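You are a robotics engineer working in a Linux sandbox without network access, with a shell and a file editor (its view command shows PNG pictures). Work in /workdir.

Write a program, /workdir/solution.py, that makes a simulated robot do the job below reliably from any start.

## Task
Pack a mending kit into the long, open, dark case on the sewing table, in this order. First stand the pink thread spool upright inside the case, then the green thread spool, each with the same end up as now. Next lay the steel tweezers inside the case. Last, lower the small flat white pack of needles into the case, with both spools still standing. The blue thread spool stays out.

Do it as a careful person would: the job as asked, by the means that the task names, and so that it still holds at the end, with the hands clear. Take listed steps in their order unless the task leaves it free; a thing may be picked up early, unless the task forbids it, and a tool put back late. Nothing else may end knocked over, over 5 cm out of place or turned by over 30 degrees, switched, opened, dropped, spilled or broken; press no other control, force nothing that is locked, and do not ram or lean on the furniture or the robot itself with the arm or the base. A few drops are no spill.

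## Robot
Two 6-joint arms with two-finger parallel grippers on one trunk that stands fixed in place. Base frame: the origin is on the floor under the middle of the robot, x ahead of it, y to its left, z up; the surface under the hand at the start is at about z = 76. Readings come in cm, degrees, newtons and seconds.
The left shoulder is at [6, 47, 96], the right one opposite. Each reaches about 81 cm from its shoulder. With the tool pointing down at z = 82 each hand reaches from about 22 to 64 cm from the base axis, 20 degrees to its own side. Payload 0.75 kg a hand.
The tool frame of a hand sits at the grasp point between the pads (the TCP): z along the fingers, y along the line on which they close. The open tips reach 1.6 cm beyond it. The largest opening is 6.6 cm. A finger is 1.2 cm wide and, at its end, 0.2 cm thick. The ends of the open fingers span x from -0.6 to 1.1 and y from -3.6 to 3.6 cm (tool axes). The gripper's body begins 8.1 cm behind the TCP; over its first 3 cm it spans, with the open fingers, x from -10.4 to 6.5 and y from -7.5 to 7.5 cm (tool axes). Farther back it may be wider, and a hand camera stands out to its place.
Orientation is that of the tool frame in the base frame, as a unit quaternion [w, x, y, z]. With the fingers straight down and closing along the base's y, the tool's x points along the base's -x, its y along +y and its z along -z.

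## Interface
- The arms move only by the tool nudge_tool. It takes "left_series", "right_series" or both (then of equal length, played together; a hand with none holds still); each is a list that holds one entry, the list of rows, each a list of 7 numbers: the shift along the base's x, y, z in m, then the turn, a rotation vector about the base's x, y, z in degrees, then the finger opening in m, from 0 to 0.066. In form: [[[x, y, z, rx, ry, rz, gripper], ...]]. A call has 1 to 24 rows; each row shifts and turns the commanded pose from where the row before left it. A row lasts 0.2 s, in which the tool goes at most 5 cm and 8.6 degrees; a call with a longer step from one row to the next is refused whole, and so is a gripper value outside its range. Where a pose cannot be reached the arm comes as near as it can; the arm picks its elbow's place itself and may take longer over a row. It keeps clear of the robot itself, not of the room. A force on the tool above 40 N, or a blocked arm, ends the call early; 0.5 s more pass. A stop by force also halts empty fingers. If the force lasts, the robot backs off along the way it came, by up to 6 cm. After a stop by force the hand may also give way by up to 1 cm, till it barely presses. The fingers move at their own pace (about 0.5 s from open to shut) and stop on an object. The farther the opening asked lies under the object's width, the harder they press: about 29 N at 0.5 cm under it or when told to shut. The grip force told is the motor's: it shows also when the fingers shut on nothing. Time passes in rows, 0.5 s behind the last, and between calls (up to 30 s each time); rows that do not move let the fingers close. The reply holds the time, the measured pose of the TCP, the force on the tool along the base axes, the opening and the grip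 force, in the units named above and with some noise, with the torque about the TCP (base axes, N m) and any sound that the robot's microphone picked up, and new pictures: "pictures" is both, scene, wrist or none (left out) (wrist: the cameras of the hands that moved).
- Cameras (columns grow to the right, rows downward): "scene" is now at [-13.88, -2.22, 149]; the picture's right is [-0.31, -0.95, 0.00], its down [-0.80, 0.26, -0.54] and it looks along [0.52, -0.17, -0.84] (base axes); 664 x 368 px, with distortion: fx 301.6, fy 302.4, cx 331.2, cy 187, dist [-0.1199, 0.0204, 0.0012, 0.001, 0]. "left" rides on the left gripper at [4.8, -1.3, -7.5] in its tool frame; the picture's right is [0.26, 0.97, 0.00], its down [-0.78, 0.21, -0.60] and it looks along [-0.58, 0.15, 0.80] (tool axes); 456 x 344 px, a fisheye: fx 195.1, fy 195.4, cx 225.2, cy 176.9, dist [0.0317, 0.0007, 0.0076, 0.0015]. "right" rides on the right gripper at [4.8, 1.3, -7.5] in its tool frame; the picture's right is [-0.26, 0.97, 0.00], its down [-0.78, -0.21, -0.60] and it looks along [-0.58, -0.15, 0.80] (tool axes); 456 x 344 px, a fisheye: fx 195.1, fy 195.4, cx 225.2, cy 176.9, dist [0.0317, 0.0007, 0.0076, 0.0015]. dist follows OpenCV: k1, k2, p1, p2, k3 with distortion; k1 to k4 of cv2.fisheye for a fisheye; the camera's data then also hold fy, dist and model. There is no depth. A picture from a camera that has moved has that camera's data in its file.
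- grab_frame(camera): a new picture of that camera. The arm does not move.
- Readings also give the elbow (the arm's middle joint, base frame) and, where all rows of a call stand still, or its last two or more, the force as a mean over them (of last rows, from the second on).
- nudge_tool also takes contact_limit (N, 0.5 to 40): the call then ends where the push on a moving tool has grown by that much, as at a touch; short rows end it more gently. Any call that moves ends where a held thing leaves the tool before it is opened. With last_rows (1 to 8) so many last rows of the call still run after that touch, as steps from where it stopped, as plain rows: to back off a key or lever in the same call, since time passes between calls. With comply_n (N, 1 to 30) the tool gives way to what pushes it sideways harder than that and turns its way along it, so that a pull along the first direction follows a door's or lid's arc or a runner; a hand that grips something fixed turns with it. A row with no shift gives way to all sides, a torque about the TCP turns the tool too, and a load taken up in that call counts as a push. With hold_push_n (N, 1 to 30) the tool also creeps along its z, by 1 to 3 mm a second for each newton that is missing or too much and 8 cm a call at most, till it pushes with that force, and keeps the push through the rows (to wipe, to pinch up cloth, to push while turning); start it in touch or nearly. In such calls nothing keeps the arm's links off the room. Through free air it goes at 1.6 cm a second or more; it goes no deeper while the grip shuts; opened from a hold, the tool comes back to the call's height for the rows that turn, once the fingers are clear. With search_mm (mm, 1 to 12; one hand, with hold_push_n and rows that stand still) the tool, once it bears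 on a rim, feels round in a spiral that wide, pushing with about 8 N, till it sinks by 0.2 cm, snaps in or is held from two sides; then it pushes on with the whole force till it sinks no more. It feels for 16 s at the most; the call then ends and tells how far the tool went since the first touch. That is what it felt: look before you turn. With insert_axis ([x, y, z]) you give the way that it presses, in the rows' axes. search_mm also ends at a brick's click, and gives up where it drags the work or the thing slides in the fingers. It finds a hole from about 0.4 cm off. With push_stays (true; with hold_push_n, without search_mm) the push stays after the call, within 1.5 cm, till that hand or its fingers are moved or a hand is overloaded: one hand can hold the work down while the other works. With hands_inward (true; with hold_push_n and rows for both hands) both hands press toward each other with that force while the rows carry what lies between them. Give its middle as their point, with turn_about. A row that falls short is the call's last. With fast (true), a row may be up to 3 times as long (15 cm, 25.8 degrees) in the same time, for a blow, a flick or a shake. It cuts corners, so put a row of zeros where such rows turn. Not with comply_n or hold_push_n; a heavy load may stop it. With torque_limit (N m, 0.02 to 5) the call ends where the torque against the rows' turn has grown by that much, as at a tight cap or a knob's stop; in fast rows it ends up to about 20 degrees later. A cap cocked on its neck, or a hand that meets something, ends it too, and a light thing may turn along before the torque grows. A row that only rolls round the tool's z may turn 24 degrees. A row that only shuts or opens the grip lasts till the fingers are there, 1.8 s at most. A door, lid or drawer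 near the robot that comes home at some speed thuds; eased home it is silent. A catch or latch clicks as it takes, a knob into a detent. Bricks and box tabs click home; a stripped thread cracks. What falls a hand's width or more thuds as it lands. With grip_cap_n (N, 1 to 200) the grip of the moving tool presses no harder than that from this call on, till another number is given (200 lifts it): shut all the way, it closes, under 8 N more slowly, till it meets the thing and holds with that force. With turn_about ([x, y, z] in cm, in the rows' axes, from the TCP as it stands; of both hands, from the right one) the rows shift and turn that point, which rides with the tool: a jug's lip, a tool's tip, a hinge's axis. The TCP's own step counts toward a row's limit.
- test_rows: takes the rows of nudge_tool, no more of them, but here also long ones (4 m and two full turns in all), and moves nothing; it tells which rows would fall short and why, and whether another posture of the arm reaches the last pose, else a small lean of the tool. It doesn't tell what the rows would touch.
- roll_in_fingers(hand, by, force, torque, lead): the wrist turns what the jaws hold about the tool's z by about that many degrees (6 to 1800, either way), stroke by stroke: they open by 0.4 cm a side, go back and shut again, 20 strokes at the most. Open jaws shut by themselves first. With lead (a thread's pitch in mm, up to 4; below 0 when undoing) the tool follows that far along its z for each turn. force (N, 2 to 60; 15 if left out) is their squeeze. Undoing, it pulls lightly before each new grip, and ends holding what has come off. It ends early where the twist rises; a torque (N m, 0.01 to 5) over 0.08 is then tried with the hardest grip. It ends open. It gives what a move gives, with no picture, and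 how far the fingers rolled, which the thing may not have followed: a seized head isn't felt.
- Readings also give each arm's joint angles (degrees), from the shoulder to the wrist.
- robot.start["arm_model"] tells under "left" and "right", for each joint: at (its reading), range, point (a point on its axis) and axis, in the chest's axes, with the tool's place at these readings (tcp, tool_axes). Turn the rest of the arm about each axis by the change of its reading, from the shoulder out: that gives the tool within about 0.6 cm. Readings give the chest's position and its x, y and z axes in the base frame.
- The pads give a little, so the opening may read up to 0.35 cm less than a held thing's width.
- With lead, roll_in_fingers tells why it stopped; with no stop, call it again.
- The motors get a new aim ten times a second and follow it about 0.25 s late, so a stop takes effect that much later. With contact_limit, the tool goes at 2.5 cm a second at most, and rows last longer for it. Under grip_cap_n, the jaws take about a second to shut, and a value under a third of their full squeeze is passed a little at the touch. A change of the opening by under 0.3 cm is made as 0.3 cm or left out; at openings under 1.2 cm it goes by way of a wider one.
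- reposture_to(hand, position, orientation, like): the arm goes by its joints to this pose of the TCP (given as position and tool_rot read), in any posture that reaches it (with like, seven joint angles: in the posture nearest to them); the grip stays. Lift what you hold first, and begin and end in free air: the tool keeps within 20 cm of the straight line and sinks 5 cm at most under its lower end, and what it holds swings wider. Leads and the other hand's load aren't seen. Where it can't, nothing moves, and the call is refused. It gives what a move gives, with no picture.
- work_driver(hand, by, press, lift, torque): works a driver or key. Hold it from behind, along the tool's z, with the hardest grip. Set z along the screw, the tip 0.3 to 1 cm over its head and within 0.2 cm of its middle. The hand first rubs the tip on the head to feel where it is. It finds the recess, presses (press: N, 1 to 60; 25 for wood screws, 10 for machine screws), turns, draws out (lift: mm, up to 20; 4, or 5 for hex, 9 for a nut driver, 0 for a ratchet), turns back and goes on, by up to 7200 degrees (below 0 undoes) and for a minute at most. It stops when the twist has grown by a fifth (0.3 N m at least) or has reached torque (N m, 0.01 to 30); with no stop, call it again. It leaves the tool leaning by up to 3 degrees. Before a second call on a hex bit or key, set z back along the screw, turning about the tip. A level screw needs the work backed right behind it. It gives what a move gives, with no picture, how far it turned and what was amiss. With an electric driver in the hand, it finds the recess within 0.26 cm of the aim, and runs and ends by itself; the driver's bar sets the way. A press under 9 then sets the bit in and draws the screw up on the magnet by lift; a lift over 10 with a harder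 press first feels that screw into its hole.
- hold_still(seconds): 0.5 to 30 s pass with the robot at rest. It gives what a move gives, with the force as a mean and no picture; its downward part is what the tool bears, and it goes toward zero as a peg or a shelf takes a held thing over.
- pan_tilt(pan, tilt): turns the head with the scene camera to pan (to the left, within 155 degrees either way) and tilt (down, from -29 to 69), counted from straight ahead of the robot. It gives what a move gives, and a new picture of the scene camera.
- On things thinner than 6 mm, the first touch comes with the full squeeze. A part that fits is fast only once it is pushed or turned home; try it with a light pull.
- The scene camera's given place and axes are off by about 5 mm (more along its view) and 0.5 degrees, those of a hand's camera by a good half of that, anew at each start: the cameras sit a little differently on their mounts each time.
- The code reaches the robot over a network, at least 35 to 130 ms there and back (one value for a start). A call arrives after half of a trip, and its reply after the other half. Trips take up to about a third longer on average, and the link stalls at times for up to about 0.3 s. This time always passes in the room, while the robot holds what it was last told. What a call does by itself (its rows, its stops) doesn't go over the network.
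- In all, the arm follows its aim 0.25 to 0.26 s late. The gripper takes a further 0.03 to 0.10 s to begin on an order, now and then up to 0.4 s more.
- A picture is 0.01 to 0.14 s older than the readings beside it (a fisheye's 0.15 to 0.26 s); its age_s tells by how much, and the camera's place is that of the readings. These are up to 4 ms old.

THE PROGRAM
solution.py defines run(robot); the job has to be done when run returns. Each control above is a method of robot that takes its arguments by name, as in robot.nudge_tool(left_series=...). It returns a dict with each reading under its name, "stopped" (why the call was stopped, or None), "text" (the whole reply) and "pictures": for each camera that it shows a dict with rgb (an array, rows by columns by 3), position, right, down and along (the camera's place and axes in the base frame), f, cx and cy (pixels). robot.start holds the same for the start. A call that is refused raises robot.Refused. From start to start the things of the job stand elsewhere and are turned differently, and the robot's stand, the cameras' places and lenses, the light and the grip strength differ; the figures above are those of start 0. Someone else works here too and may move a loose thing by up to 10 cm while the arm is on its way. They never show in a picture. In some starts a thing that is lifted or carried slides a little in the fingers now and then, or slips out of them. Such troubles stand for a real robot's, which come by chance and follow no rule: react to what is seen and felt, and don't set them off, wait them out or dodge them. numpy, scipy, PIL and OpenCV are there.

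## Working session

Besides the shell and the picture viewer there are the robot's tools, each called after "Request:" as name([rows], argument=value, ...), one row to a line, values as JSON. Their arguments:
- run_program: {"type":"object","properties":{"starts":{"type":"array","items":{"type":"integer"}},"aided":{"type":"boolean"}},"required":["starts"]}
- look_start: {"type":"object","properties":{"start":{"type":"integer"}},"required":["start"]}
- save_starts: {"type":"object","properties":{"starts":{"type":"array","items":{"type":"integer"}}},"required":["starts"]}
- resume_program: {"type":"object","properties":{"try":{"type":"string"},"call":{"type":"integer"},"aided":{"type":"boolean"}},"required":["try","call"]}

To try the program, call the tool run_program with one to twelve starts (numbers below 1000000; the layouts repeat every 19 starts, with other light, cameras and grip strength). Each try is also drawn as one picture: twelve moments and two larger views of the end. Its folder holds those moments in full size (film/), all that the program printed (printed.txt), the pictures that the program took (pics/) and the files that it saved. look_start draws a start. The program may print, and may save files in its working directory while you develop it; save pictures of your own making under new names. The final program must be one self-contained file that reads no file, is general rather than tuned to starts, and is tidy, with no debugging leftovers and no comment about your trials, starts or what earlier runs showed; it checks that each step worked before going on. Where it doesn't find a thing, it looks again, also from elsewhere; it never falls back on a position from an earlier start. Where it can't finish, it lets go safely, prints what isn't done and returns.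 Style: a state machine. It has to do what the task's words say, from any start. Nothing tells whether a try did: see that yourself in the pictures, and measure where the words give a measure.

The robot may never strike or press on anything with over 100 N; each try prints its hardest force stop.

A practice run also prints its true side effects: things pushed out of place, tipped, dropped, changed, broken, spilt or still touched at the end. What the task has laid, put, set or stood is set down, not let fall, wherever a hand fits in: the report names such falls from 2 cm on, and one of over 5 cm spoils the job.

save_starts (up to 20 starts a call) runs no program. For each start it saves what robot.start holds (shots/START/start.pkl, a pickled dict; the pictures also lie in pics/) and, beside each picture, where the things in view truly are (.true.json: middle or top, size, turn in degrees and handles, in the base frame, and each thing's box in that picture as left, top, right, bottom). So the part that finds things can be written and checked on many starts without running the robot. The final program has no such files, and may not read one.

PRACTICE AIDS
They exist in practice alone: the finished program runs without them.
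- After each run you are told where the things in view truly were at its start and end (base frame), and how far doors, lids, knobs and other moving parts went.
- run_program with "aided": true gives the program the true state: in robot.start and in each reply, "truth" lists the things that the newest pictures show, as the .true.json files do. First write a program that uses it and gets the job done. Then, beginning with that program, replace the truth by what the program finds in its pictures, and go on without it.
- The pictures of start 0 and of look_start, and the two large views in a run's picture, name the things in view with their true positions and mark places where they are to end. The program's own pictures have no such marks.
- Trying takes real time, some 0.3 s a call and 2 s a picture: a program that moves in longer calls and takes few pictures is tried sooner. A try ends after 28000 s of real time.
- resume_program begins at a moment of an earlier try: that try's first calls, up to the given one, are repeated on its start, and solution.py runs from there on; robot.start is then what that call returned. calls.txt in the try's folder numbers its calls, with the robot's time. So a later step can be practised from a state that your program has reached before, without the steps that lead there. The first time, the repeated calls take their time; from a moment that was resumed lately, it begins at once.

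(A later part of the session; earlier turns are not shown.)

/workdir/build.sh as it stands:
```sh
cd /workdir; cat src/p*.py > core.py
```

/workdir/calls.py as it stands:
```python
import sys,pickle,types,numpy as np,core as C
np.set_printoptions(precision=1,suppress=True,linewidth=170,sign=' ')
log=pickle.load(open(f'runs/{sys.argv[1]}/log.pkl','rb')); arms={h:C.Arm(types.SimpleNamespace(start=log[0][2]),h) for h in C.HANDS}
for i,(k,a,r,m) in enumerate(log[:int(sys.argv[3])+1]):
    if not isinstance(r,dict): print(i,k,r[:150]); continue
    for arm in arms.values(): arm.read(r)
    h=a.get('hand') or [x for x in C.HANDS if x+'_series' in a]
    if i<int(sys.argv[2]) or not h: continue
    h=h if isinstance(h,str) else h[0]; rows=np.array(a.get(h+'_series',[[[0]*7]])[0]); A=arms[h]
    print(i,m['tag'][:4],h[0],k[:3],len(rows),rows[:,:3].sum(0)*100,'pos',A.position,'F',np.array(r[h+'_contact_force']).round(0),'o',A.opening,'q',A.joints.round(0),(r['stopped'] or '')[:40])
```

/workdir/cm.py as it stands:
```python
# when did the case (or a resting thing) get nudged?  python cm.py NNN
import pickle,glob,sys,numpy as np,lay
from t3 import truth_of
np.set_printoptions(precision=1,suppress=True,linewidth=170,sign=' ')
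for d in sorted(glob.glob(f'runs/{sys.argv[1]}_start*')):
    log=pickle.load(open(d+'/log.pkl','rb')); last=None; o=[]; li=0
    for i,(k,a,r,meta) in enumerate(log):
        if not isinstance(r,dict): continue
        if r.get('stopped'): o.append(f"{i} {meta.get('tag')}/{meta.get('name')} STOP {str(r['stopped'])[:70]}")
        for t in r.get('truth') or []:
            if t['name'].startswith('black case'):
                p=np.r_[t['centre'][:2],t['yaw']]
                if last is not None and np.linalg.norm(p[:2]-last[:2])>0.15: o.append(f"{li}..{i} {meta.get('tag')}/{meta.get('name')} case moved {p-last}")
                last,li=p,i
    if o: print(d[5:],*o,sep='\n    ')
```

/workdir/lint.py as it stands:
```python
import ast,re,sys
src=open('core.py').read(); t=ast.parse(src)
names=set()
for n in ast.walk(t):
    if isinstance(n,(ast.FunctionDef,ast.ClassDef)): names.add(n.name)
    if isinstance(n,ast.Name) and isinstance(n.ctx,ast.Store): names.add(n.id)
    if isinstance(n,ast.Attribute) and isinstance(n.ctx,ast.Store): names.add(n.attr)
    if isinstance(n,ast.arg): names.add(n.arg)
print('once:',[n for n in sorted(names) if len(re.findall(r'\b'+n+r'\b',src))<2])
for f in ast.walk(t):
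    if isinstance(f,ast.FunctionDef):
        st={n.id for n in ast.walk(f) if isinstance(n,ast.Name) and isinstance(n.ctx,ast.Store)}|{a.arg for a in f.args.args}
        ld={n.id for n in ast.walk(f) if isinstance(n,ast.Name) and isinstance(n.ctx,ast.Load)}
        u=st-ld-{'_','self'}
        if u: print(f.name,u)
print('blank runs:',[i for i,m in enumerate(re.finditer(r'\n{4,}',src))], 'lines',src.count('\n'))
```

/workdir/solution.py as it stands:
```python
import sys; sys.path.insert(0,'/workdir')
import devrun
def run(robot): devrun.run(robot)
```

View /workdir/v/a.png

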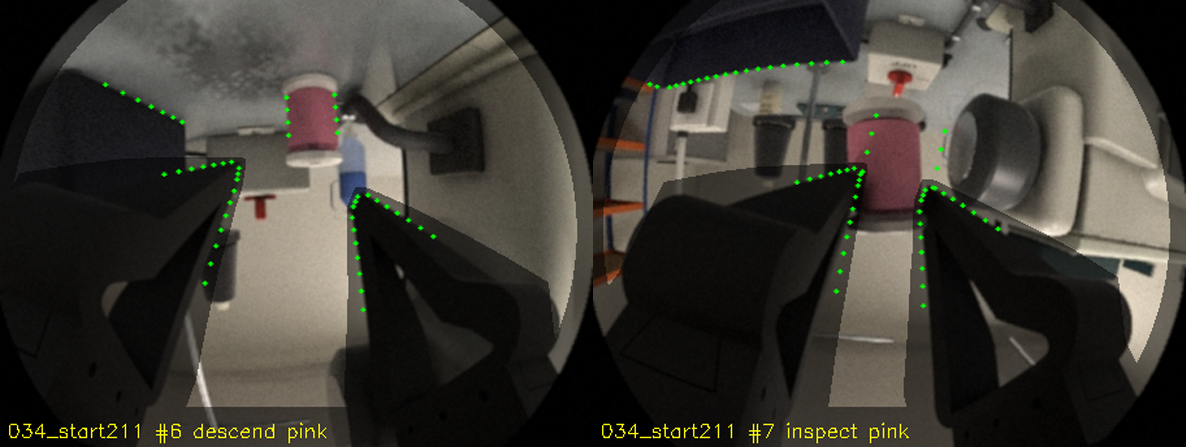

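Request:
run_program(starts=[211,204,230,249,268], aided=true)

```text
start 211: the program ran to its end; ended at 408 s after 169 calls; force stops 1, the hardest at 40 N; side effects: none; picture: runs/038_start211/film.png
truly, at the start (base frame, cm): thread spool middle [53.7, 74.7, 78.1], turned 48.0 degrees; eyelet case top [73.3, 60.5, 76.4], turned -32.0 degrees; thread spool middle [68.4, 33.7, 78.1], turned -97.0 degrees; tweezers middle [44.5, 56.9, 76.4], turned -29.0 degrees; black case of eyelet boxes middle [73.3, 60.5, 80.3], turned -32.0 degrees; sealed pack of machine needles middle [59.6, 47.9, 76.4], turned -105.0 degrees; pre-tension nut middle [16.8, 98.1, 98.0], turned to 135.0 degrees (shut 0.0, open 270.0); winder latch middle [35.0, 89.9, 100.3], turned to 0.0 degrees (shut 0.0, open 48.0); winder spindle middle [33.6, 93.7, 99.6], turned to 0.0 degrees (shut 0.0, open 360.0); stitch length dial middle [29.8, 84.6, 89.2], turned to 90.0 degrees (shut 0.0, open 180.0); take-up lever middle [16.8, 102.1, 96.9], turned to 0.0 degrees (shut 0.0, open 45.0); seam key middle [41.1, 87.0, 102.5], slid to -0.0 (shut 0.0, open 0.3); reverse lever middle [35.6, 77.7, 89.2], turned to -0.0 degrees (shut 0.0, open 22.0); tension nut middle [17.3, 98.7, 87.7], turned to 135.0 degrees (shut 0.0, open 270.0); foot pressure screw middle [20.2, 106.8, 101.9], turned to 135.0 degrees (shut 0.0, open 270.0); tack key middle [43.8, 84.3, 102.5], slid to -0.0 (shut 0.0, open 0.3)
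truly, at the end (base frame, cm): thread spool middle [69.5, 65.0, 78.5], turned 28.0 degrees; eyelet case top [72.8, 59.9, 76.4], turned -30.0 degrees; thread spool middle [64.8, 66.6, 78.5], turned 18.0 degrees; tweezers middle [67.3, 61.8, 76.8], turned 146.0 degrees; black case of eyelet boxes middle [72.8, 59.9, 80.3], turned -30.0 degrees; sealed pack of machine needles middle [76.0, 59.5, 76.8], turned 151.0 degrees; winder latch middle [35.0, 89.9, 100.3], turned to 0.0 degrees (shut 0.0, open 48.0); reverse lever middle [35.6, 77.7, 89.2], turned to -0.0 degrees (shut 0.0, open 22.0); pre-tension nut middle [16.8, 98.1, 98.0], turned to 135.0 degrees (shut 0.0, open 270.0); seam key middle [41.1, 87.0, 102.5], slid to -0.0 (shut 0.0, open 0.3); winder spindle middle [33.6, 93.7, 99.6], turned to 0.0 degrees (shut 0.0, open 360.0); tack key middle [43.8, 84.3, 102.5], slid to -0.0 (shut 0.0, open 0.3); lamp key middle [46.5, 81.6, 102.5], slid to -0.0 (shut 0.0, open 0.3)
truly, parts that move: pre-tension nut turns from 0 (shut) to 270 (open) degrees: 135 at the start, 135 to 135 on the way, 135 at the end; winder latch turns from 0 (shut) to 48 (open) degrees: 0 at the start, 0 to 0 on the way, 0 at the end; winder spindle turns from 0 (shut) to 360 (open) degrees: 0 at the start, 0 to 0 on the way, 0 at the end; stitch length dial turns from 0 (shut) to 180 (open) degrees: 90 at the start, 90 to 90 on the way, 90 at the end; take-up lever turns from 0 (shut) to 45 (open) degrees: 0 at the start, 0 to 0 on the way, 0 at the end; seam key slides from 0 (shut) to 3 (open) mm: -0 at the start, -0 to -0 on the way, -0 at the end; reverse lever turns from 0 (shut) to 22 (open) degrees: -0 at the start, -0 to -0 on the way, -0 at the end; tension nut turns from 0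 (shut) to 270 (open) degrees: 135 at the start, 135 to 135 on the way, 135 at the end
Setback: the left arm was stopped
Setback: the needle pack must have been moved
The kit is packed.

start 204: the program ran to its end; ended at 270 s after 117 calls; force stops 0; side effects: none; picture: runs/038_start204/film.png
truly, at the start (base frame, cm): thread spool middle [41.4, 9.1, 78.1], turned 61.0 degrees; thread spool middle [38.9, -15.4, 78.1], turned -8.0 degrees; tweezers middle [34.6, 12.6, 76.4], turned -99.0 degrees; black case of eyelet boxes middle [55.5, -10.1, 80.3], turned -79.0 degrees; sealed pack of machine needles middle [31.4, -6.3, 76.4], turned -160.0 degrees; handwheel middle [48.0, 17.3, 93.5], turned to 0.0 degrees (shut 0.0, open 360.0); lamp key middle [50.6, 24.8, 102.5], slid to -0.0 (shut 0.0, open 0.3); tack key middle [50.6, 28.7, 102.5], slid to -0.0 (shut 0.0, open 0.3); reverse lever middle [40.1, 29.7, 89.2], turned to -0.0 degrees (shut 0.0, open 22.0); seam key middle [50.6, 32.5, 102.5], slid to -0.0 (shut 0.0, open 0.3); winder latch middle [48.3, 38.8, 100.3], turned to 0.0 degrees (shut 0.0, open 48.0); stitch length dial middle [40.9, 38.8, 89.2], turned to 90.0 degrees (shut 0.0, open 180.0); winder spindle middle [50.0, 42.5, 99.6], turned to 0.0 degrees (shut 0.0, open 360.0); main switch middle [64.5, 12.0, 82.6], turned to 180.0 degrees (shut 0.0, open 180.0); thread cone middle [76.5, 4.5, 92.9], turned -90.0 degrees
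truly, at the end (base frame, cm): thread spool middle [56.3, -3.2, 78.5], turned 71.0 degrees; thread spool middle [58.8, -15.0, 78.5], turned 132.0 degrees; tweezers middle [56.3, -18.6, 76.8], turned -78.0 degrees; black case of eyelet boxes middle [55.5, -10.1, 80.3], turned -79.0 degrees; sealed pack of machine needles middle [55.3, -8.6, 76.8], turned -79.0 degrees; pre-tension nut middle [41.3, 57.5, 98.0], turned to 135.0 degrees (shut 0.0, open 270.0); foot pressure screw middle [49.8, 61.3, 101.9], turned to 135.0 degrees (shut 0.0, open 270.0); winder latch middle [48.3, 38.8, 100.3], turned to 0.0 degrees (shut 0.0, open 48.0); winder spindle middle [50.0, 42.5, 99.6], turned to 0.0 degrees (shut 0.0, open 360.0); stitch length dial middle [40.9, 38.8, 89.2], turned to 90.0 degrees (shut 0.0, open 180.0); tension nut middle [42.0, 57.6, 87.7], turned to 135.0 degrees (shut 0.0, open 270.0); seam key middle [50.6, 32.5, 102.5], slid to -0.0 (shut 0.0, open 0.3); tack key middle [50.6, 28.7, 102.5], slid to -0.0 (shut 0.0, open 0.3); reverse lever middle [40.1, 29.7, 89.2], turned to -0.0 degrees (shut 0.0, open 22.0); lamp key middle [50.6, 24.8, 102.5], slid to -0.0 (shut 0.0, open 0.3)
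truly, parts that move: handwheel turns from 0 (shut) to 360 (open) degrees: 0 at the start, 0 to 0 on the way, 0 at the end; lamp key slides from 0 (shut) to 3 (open) mm: -0 at the start, -0 to -0 on the way, -0 at the end; tack key slides from 0 (shut) to 3 (open) mm: -0 at the start, -0 to -0 on the way, -0 at the end; reverse lever turns from 0 (shut) to 22 (open) degrees: -0 at the start, -0 to -0 on the way, -0 at the end; seam key slides from 0 (shut) to 3 (open) mm: -0 at the start, -0 to -0 on the way, -0 at the end; winder latch turns from 0 (shut) to 48 (open) degrees: 0 at the start, 0 to 0 on the way, 0 at the end; stitch length dial turns from 0 (shut) to 180 (open) degrees: 90 at the start, 90 to 90 on the way, 90 at the end; winder spindle turns from 0 (shut) to 360 (open) degrees: 0 at the start, 0 to 0 on the way, 0 at the end
Setback: the pink spool must have been moved
The kit is packed.

start 230: the program ran to its end; ended at 473 s after 196 calls; force stops 0; side effects: none; picture: runs/038_start230/film.png
truly, at the start (base frame, cm): thread spool middle [53.7, 74.7, 78.1], turned 48.0 degrees; thread spool middle [68.4, 33.7, 78.1], turned -97.0 degrees; tweezers middle [44.5, 56.9, 76.4], turned -29.0 degrees; black case of eyelet boxes middle [73.3, 60.5, 80.3], turned -32.0 degrees; sealed pack of machine needles middle [59.6, 47.9, 76.4], turned -105.0 degrees; handwheel middle [50.0, 74.4, 93.5], turned to 0.0 degrees (shut 0.0, open 360.0); lamp key middle [46.5, 81.6, 102.5], slid to -0.0 (shut 0.0, open 0.3); reverse lever middle [35.6, 77.7, 89.2], turned to -0.0 degrees (shut 0.0, open 22.0); tack key middle [43.8, 84.3, 102.5], slid to -0.0 (shut 0.0, open 0.3)
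truly, at the end (base frame, cm): thread spool middle [67.5, 66.6, 78.5], turned 93.0 degrees; thread spool middle [64.5, 65.2, 78.5], turned -27.0 degrees; black case of eyelet boxes middle [73.3, 60.5, 80.3], turned -32.0 degrees; sealed pack of machine needles middle [72.7, 62.9, 77.4], turned -44.0 degrees; reverse lever middle [35.6, 77.7, 89.2], turned to -0.0 degrees (shut 0.0, open 22.0); handwheel middle [50.0, 74.4, 93.5], turned to 0.0 degrees (shut 0.0, open 360.0); winder latch middle [35.0, 89.9, 100.3], turned to 0.0 degrees (shut 0.0, open 48.0); stitch length dial middle [29.8, 84.6, 89.2], turned to 90.0 degrees (shut 0.0, open 180.0)
truly, parts that move: handwheel turns from 0 (shut) to 360 (open) degrees: 0 at the start, 0 to 0 on the way, 0 at the end; lamp key slides from 0 (shut) to 3 (open) mm: -0 at the start, -0 to -0 on the way, -0 at the end; reverse lever turns from 0 (shut) to 22 (open) degrees: -0 at the start, -0 to -0 on the way, -0 at the end; tack key slides from 0 (shut) to 3 (open) mm: -0 at the start, -0 to -0 on the way, -0 at the end; seam key slides from 0 (shut) to 3 (open) mm: -0 at the start, -0 to -0 on the way, -0 at the end; winder latch turns from 0 (shut) to 48 (open) degrees: 0 at the start, 0 to 0 on the way, 0 at the end; stitch length dial turns from 0 (shut) to 180 (open) degrees: 90 at the start, 90 to 90 on the way, 90 at the end; main switch turns from 0 (shut) to 180 (open) degrees: 180 at the start, 180 to 180 on the way, 180 at the end
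Setback: the fingers do not hold the pink spool
Setback: the green spool must have been moved
Setback: there is too little room round the green spool
The kit is packed.

start 249: the program ran to its end; ended at 330 s after 136 calls; force stops 0; side effects: none; picture: runs/038_start249/film.png
truly, at the start (base frame, cm): thread spool middle [53.7, 74.7, 78.1], turned 48.0 degrees; thread spool middle [68.4, 33.7, 78.1], turned -97.0 degrees; tweezers middle [44.5, 56.9, 76.4], turned -29.0 degrees; black case of eyelet boxes middle [73.3, 60.5, 80.3], turned -32.0 degrees; sealed pack of machine needles middle [59.6, 47.9, 76.4], turned -105.0 degrees
truly, at the end (base frame, cm): thread spool middle [64.7, 65.0, 78.5], turned 84.0 degrees; eyelet case top [73.3, 60.5, 76.4], turned -32.0 degrees; thread spool middle [66.3, 68.3, 78.5], turned -4.0 degrees; tweezers middle [72.7, 62.6, 76.8], turned 166.0 degrees; black case of eyelet boxes middle [73.3, 60.5, 80.3], turned -32.0 degrees; sealed pack of machine needles middle [71.3, 63.9, 77.5], turned -36.0 degrees; reverse lever middle [35.6, 77.7, 89.2], turned to -0.0 degrees (shut 0.0, open 22.0); handwheel middle [50.0, 74.4, 93.5], turned to 0.0 degrees (shut 0.0, open 360.0); winder latch middle [35.0, 89.9, 100.3], turned to 0.0 degrees (shut 0.0, open 48.0); stitch length dial middle [29.8, 84.6, 89.2], turned to 90.0 degrees (shut 0.0, open 180.0)
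truly, parts that move: reverse lever turns from 0 (shut) to 22 (open) degrees: -0 at the start, -0 to -0 on the way, -0 at the end; handwheel turns from 0 (shut) to 360 (open) degrees: 0 at the start, 0 to 0 on the way, 0 at the end; seam key slides from 0 (shut) to 3 (open) mm: -0 at the start, -0 to -0 on the way, -0 at the end; winder latch turns from 0 (shut) to 48 (open) degrees: 0 at the start, 0 to 0 on the way, 0 at the end; stitch length dial turns from 0 (shut) to 180 (open) degrees: 90 at the start, 90 to 90 on the way, 90 at the end; lamp key slides from 0 (shut) to 3 (open) mm: -0 at the start, -0 to -0 on the way, -0 at the end; tack key slides from 0 (shut) to 3 (open) mm: -0 at the start, -0 to -0 on the way, -0 at the end; main switch turns from 0 (shut) to 180 (open) degrees: 180 at the start, 180 to 180 on the way, 180 at the end
The kit is packed.

start 268: the program ran to its end; ended at 334 s after 144 calls; force stops 2, the hardest at 40 N; side effects: none; picture: runs/038_start268/film.png
truly, at the start (base frame, cm): thread spool middle [53.7, 74.7, 78.1], turned 48.0 degrees; thread spool middle [68.4, 33.7, 78.1], turned -97.0 degrees; tweezers middle [44.5, 56.9, 76.4], turned -29.0 degrees; black case of eyelet boxes middle [73.3, 60.5, 80.3], turned -32.0 degrees; sealed pack of machine needles middle [59.6, 47.9, 76.4], turned -105.0 degrees
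truly, at the end (base frame, cm): thread spool middle [64.9, 65.1, 78.5], turned 45.0 degrees; thread spool middle [66.5, 68.2, 78.5], turned -52.0 degrees; tweezers middle [72.5, 62.1, 76.8], turned 164.0 degrees; black case of eyelet boxes middle [73.3, 60.5, 80.3], turned -32.0 degrees; sealed pack of machine needles middle [70.5, 62.2, 77.5], turned -31.0 degrees; reverse lever middle [35.6, 77.7, 89.2], turned to -0.0 degrees (shut 0.0, open 22.0); lamp key middle [46.5, 81.6, 102.5], slid to -0.0 (shut 0.0, open 0.3); handwheel middle [50.0, 74.4, 93.5], turned to 0.0 degrees (shut 0.0, open 360.0); winder latch middle [35.0, 89.9, 100.3], turned to 0.0 degrees (shut 0.0, open 48.0); stitch length dial middle [29.8, 84.6, 89.2], turned to 90.0 degrees (shut 0.0, open 180.0)
truly, parts that move: reverse lever turns from 0 (shut) to 22 (open) degrees: -0 at the start, -0 to -0 on the way, -0 at the end; tack key slides from 0 (shut) to 3 (open) mm: -0 at the start, -0 to -0 on the way, -0 at the end; handwheel turns from 0 (shut) to 360 (open) degrees: 0 at the start, 0 to 0 on the way, 0 at the end; seam key slides from 0 (shut) to 3 (open) mm: -0 at the start, -0 to -0 on the way, -0 at the end; stitch length dial turns from 0 (shut) to 180 (open) degrees: 90 at the start, 90 to 90 on the way, 90 at the end; winder latch turns from 0 (shut) to 48 (open) degrees: 0 at the start, 0 to 0 on the way, 0 at the end; lamp key slides from 0 (shut) to 3 (open) mm: -0 at the start, -0 to -0 on the way, -0 at the end; main switch turns from 0 (shut) to 180 (open) degrees: 180 at the start, 180 to 180 on the way, 180 at the end
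Setback: the left arm was stopped
Setback: the left arm was stopped
The kit is packed.
```

```bash
cd /workdir && cp core.py v038.py; python cm.py 038; for s in 211 230 268; do echo == $s; python rep.py 038_start$s | grep -i "SETBACK\|TEXT\|plan\|WATCH\|MOVED" | cut -c1-190; done
```

```text
038_start211
    54 set_down/pink STOP stopped in row 3 (left hand): the force on the tool passed its limit a
    159..160 set_down/pack case moved [-0.4 -0.5  2. ]
038_start268
    129 set_down/pack STOP stopped in row 6 (left hand): the force on the tool passed its limit a
    132 recover/pack STOP stopped in row 3 (left hand): the force on the tool passed its limit a
== 211
  8 plan pink left pick [53.4 75.2 76.  46.8 60.   0.  15.7  1.2 -0.4 -0.4] place [  48.    64.6   76.   120.    60.     0.     0.     0.     0.     0. ] 23s
 37 plan pink left pick [ 48.   64.6  76.  330.  -30.    0.    0.    0.    0.    0. ] place [ 72.5  64.6  76.4 214.7 -30.    0.    0.    0.    0.    0. ] 21s
 54 SETBACK in set_down the left arm was stopped
 58 replan pink left pick [ 48.7  65.   76.  327.7 -30.    0.    0.1   0.1   0.    0. ] place [ 71.   65.2  76.4 227.  -31.2   0.    0.    0.    0.    0. ] 19s
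 75 plan green left pick [ 68.1  33.5  76.  135.  -20.    0.    0.    0.    0.    0. ] place [ 65.5  67.7  76.4 243.9 -20.    0.    0.    0.    0.    0. ] 10s
104 plan tweezers left pick [ 44.1  56.8  76.  330.7 -10.    0.    0.    0.    0.    0. ] place [ 67.5  62.4  76.7 143.7 -10.  -13.6   1.3   0.    0.    0. ] 7s
129 plan pack left pick [ 59.4  47.7  76.  345.7  -5.    0.    0.    0.    0.    0. ] place [ 76.2  59.7  76.6 233.5  -5.  -15.   29.5   0.    0.    0. ] 3s
135 SETBACK in descend the needle pack must have been moved
139 #30 insp l |cas 27% 0.53 (0.1 -0.0 0) |gre 38% 0.61 (-5.0 1.9) |pac 100% -0.03/0.67 (-0.1 -0.2 1) pack MOVED [ 0.9 -7.9 17.2]
139 plan pack left pick [60.6 39.8 76.   2.3 -5.   0.   0.   0.   0.   0. ] place [ 75.9  59.7  76.4 233.8  -5.  -13.9  29.4   0.    0.    0. ] 3s
== 230
  6 plan pink left pick [ 54.1  75.3  76.  294.8 -30.    0.   25.3   1.3   0.3  -0.4] place [ 68.5  68.4  76.4 230.3 -30.    0.   -0.    0.    0.    0. ] 20s
 15 SETBACK in grasp the fingers do not hold the pink spool
 21 plan pink left pick [ 54.3  75.1  76.  220.4 -50.    0.  -25.    1.3  -2.7  -1.4] place [ 43.2  64.1  76.  330.  -50.    0.    0.    0.    0.    0. ] 21s
 54 #11 insp l |pin 100% 0.17/0.92 (0.0 -0.1) pink MOVED [  1.2   2.2  30.9]
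 54 plan pink left pick [ 43.8  66.1  76.  300.  -25.    0.    0.    0.    0.    0. ] place [ 68.1  67.1  76.4 222.1 -25.    0.    0.    0.    0.    0. ] 22s
 77 plan green left pick [  68.7   33.4   76.   345.    20.     0.     0.     0.     0.     0. ] place [  65.3   35.4   76.   345.    20.     0.     0.     0.     0.     0. ] 15s
 82 #18 desc l |gre 100% -0.01/1.00 (-0.3 -0.3) green MOVED [-1.7  5.7  4.7]
 82 SETBACK in descend the green spool must have been moved
 86 plan green left pick [  66.8   38.9   76.   345.    10.     0.     0.     0.     0.     0. ] place [ 64.2  64.8  76.4  57.8  10.    0.    0.    0.    0.    0. ] 9s
 98 SETBACK in carry there is too little room round the green spool
103 replan green left pick [  66.9   39.    76.   345.    10.     0.     0.     0.     0.     0. ] place [ 54.   58.2  76.   15.    3.7   0.    0.    0.    0.    0. ] 9s
117 plan green left pick [ 53.8  58.1  76.   15.   10.    0.    0.    0.    0.    0. ] place [ 64.3  64.9  76.4  56.7  10.    0.    0.    0.    0.    0. ] 9s
141 plan tweezers left pick [  44.7   56.7   76.   150.4   20.     0.     0.     0.     0.     0. ] place [  72.    62.1   76.8  341.1   20.    11.1    0.1    0.     0.     0. ] 7s
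168 plan pack left pick [ 59.5  47.8  76.  165.5 -20.    0.    0.    0.    0.    0. ] place [ 72.4  62.5  77.5 226.2 -20.   -1.4  16.1   0.    0.    0. ] 3s
== 268
  8 plan pink left pick [ 53.6  75.   76.  347.2 -20.    0.   16.    1.1  -0.6  -1.1] place [ 48.2  64.5  76.  330.  -20.    0.    0.    0.    0.    0. ] 23s
 32 plan pink left pick [ 47.8  64.1  76.   45.   15.    0.    0.    0.    0.    0. ] place [ 64.9  65.5  76.4  57.6  15.    0.    0.    0.    0.    0. ] 20s
 55 plan green left pick [ 68.3  33.6  76.  195.  -25.    0.    0.    0.    0.    0. ] place [ 66.5  68.4  76.4 240.5 -25.    0.    0.    0.    0.    0. ] 14s
 81 plan tweezers left pick [  44.3   57.3   76.   152.1   20.     0.     0.     0.     0.     0. ] place [  72.6   62.6   76.6  344.9   20.    12.7    0.     0.     0.     0. ] 9s
109 plan pack left pick [  59.6   48.1   76.   345.7   30.     0.     0.     0.     0.     0. ] place [ 70.8  63.3  77.   56.9  30.  -11.3 -14.5   0.    0.    0. ] 3s
129 SETBACK in set_down the left arm was stopped
132 SETBACK in recover the left arm was stopped
```

```bash
cd /workdir && python calls.py 038_start211 51 57 | cut -c1-190; echo; python calls.py 038_start268 126 137 | cut -c1-190; echo;  python calls.py 038_start230 11 16 | cut -c1-190; python rep.py 038_start230 8 21 | cut -c1-200
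```

```text
51 lowe l nud 3 [-0.1 -0.3 -1.5] pos [ 72.2  63.7  89. ] F [-20.  -3.   0.] o 2.26 q [ 10.  57. -54.  15.  58. 152.] 
52 lowe l nud 5 [ 0.1 -0.  -5.5] pos [ 72.2  63.5  83.4] F [-32.  -6.   2.] o 2.26 q [ 10.  62. -54.  15.  56. 151.] 
53 lowe l nud 1 [ 0.  0.  0.] pos [ 72.2  63.5  83.4] F [-29.  -6.   3.] o 2.26 q [ 10.  62. -54.  15.  56. 151.] 
54 set_ l nud 3 [-0.4  0.6  1.5] pos [ 71.5  63.8  82.2] F [-28.  -5.  -2.] o 2.26 q [ 11.  62. -52.  15.  55. 150.] stopped in row 3 (left hand): the force 
55 reco l rep 1 [ 0  0  0] pos [ 71.5  63.7  82.3] F [-11.  -1.   0.] o 2.26 q [ 11.  62. -53.  15.  56. 150.] 
56 reco l nud 3 [ 0.1  0.2  1.5] pos [ 71.5  63.8  82. ] F [ 4.  0. -7.] o 2.26 q [ 11.  62. -52.  15.  55. 151.] 
57 reco l nud 7 [-0.3  0.   8.1] pos [ 71.5  63.8  89.5] F [ 1. -1. -9.] o 2.26 q [ 11.  55. -51.  14.  58. 151.] 

126 set_ l nud 2 [ 0.2 -0.1 -0.6] pos [ 70.5  62.6  81. ] F [-37.  -7.  -0.] o 2.92 q [ 12.  64. -55.   5.  61. -52.] 
127 set_ l nud 3 [-0.2  0.  -1.4] pos [ 70.4  62.5  79.8] F [ 10.   2.   5.] o 2.92 q [ 12.  65. -55.   5.  60. -52.] 
128 set_ l nud 3 [ 0.  0.  0.] pos [ 70.4  62.5  79.6] F [19.  4. -0.] o 3.81 q [ 12.  64. -54.   5.  59. -52.] 
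129 set_ l nud 6 [ 0.2 -0.3  4.2] pos [ 70.   62.2  81. ] F [-27.  -6.  -0.] o 3.81 q [ 12.  62. -53.   5.  61. -52.] stopped in row 6 (left hand): the force 
130 reco l nud 3 [ 0.  0.  0.] pos [ 70.   62.2  81.1] F [-25.  -5.  -1.] o 3.81 q [ 12.  62. -53.   5.  61. -52.] 
131 reco l rep 1 [ 0  0  0] pos [ 69.9  62.1  81.1] F [-25.  -5.  -3.] o 3.81 q [ 12.  62. -53.   5.  61. -52.] 
132 reco l nud 3 [ 0.5  0.1  1.6] pos [ 70.1  62.3  81.2] F [-28.  -6.  -1.] o 3.81 q [ 12.  62. -53.   5.  60. -52.] stopped in row 3 (left hand): the force 
133 reco l nud 3 [ 0.  0.  0.] pos [ 70.2  62.3  81.2] F [-24.  -5.  -1.] o 3.81 q [ 12.  62. -53.   5.  60. -52.] 
134 reco l rep 1 [ 0  0  0] pos [ 70.2  62.2  81.3] F [-1.  0. -1.] o 3.81 q [ 12.  62. -53.   5.  60. -52.] 
135 reco l nud 3 [ 0.3 -0.   1.4] pos [ 70.2  62.3  81.4] F [36.  8. -4.] o 3.81 q [ 12.  62. -53.   5.  60. -52.] 
136 reco l nud 8 [-0.4 -0.1  9.2] pos [ 70.2  62.3  89.8] F [-2. -0. -8.] o 3.81 q [ 12.  54. -52.   5.  63. -52.] 
137 surv l nud 18 [-48.5 -10.5  22.9] pos [  22.4   51.8  116.7] F [ 9.  0.  9.] o 3.81 q [ 14. -33.   9.   2. 111.  -2.] 

11 desc l nud 1 [ 0.  0.  0.] pos [ 53.8  70.   83. ] F [ 4. -0.  6.] o 4.69 q [12. 38. -0. 53. 50. 30.] 
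12 gras l nud 2 [-0.9  0.4 -1. ] pos [ 53.   70.4  81.9] F [ 5. -0.  5.] o 4.69 q [ 13.  38.   2.  55.  48.  27.] 
13 gras l nud 5 [ 0.6  2.8 -1.6] pos [ 53.5  73.   81. ] F [-11.  -6.  11.] o 4.74 q [16. 40. -1. 57. 46. 29.] 
14 gras l nud 2 [-0.2  0.1 -0.6] pos [ 53.9  73.2  80.9] F [-13.  -6.  14.] o 4.76 q [16. 41. -1. 57. 46. 28.] 
15 gras l nud 3 [ 0.  0.  0.] pos [ 54.4  73.1  81.6] F [-5. -7. 19.] o 0.0 q [16. 40. -2. 57. 46. 29.] 
16 reco l nud 3 [ 0.  0.  0.] pos [ 54.5  73.2  81.8] F [ 0.  1.  0.] o 4.69 q [16. 40. -2. 58. 46. 28.] 
  9 #4 appr l |pin 100% 0.99 (0.3 0.2)
 11 #5 desc l |pin 100% 0.99 (0.3 -0.0)
 15 SETBACK in grasp the fingers do not hold the pink spool
 21 #6 insp l |cas 38% 0.60 (0.8 -0.0 -0) |pin 100% 0.84/1.00 (-0.3 -0.7)
 21 plan pink left pick [ 54.3  75.1  76.  220.4 -50.    0.  -25.    1.3  -2.7  -1.4] place [ 43.2  64.1  76.  330.  -50.    0.    0.    0.    0.    0. ] 21s
```

```bash
cd /workdir && sh build.sh && python lint.py && cp core.py solution.py && cmp solution.py v038.py && awk 'length>120' solution.py | wc -l; diff v031.py solution.py
```

```text
once: []
blank runs: [] lines 1888
0
46a47
> LEAST_BEND = 14     # of the wrist; where it is straight, a pose does not tell how the forearm is rolled
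141c142
<     return np.all((joints >= JOINT_MIN) & (joints <= JOINT_MAX), axis=-1) & (np.abs(joints[..., 4]) > 14)
---
>     return np.all((joints >= JOINT_MIN) & (joints <= JOINT_MAX), axis=-1) & (np.abs(joints[..., 4]) > LEAST_BEND)
568a570,584
> def round_straight_wrist(route):
>     """The route, changed so that the wrist passes its straight posture only while the other joints rest."""
>     def bent(joints, like):
>         return np.r_[joints[:4], np.copysign(max(abs(joints[4]), LEAST_BEND), like[4]), joints[5]]
> 
>     corners = [route[0]]
>     for corner in [bent(corner, corner) for corner in route[1:-1]] + [route[-1]]:
>         last = corners[-1]
>         if last[4] * corner[4] < 0:
>             straight = last + (corner - last) * last[4] / (last[4] - corner[4])
>             corners += [bent(straight, last), bent(straight, corner)]
>         corners.append(corner)
>     return corners
> 
> 
587c603
<     for route in routes:
---
>     for route in map(round_straight_wrist, routes):
1238,1239c1254,1255
<         Slid along its length, the case still matches on its long sides. So the strokes vote between its
<         place and the best place round about. That it is hidden behind an arm tells nothing.
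---
>         Slid along its length, the case still matches on its long sides. So the strokes vote between its place
>         and the best place that a push could have taken it to. That it is hidden behind an arm tells nothing.
1248c1264,1266
<         far, score = self.search(view, 'case', state, [draws, *self.candidates(view, 'case', state, expected, 14)])
---
>         pushed = [poses for poses in self.candidates(view, 'case', state, expected, 14)
>                   if abs(wrap(poses[0, 2] - expected[2], 180)) < 30]
>         far, score = self.search(view, 'case', state, [draws, *pushed])
1391c1409
<         """Go along the corners of a route. Rows cannot lead the wrist through its straight posture."""
---
>         """Go along the corners of a route. Rows cannot be trusted to lead the wrist through its straight posture."""
1394c1412
<             if min(start[4], end[4]) < 10 and max(start[4], end[4]) > -10:
---
>             if start[4] * end[4] < 0:
```

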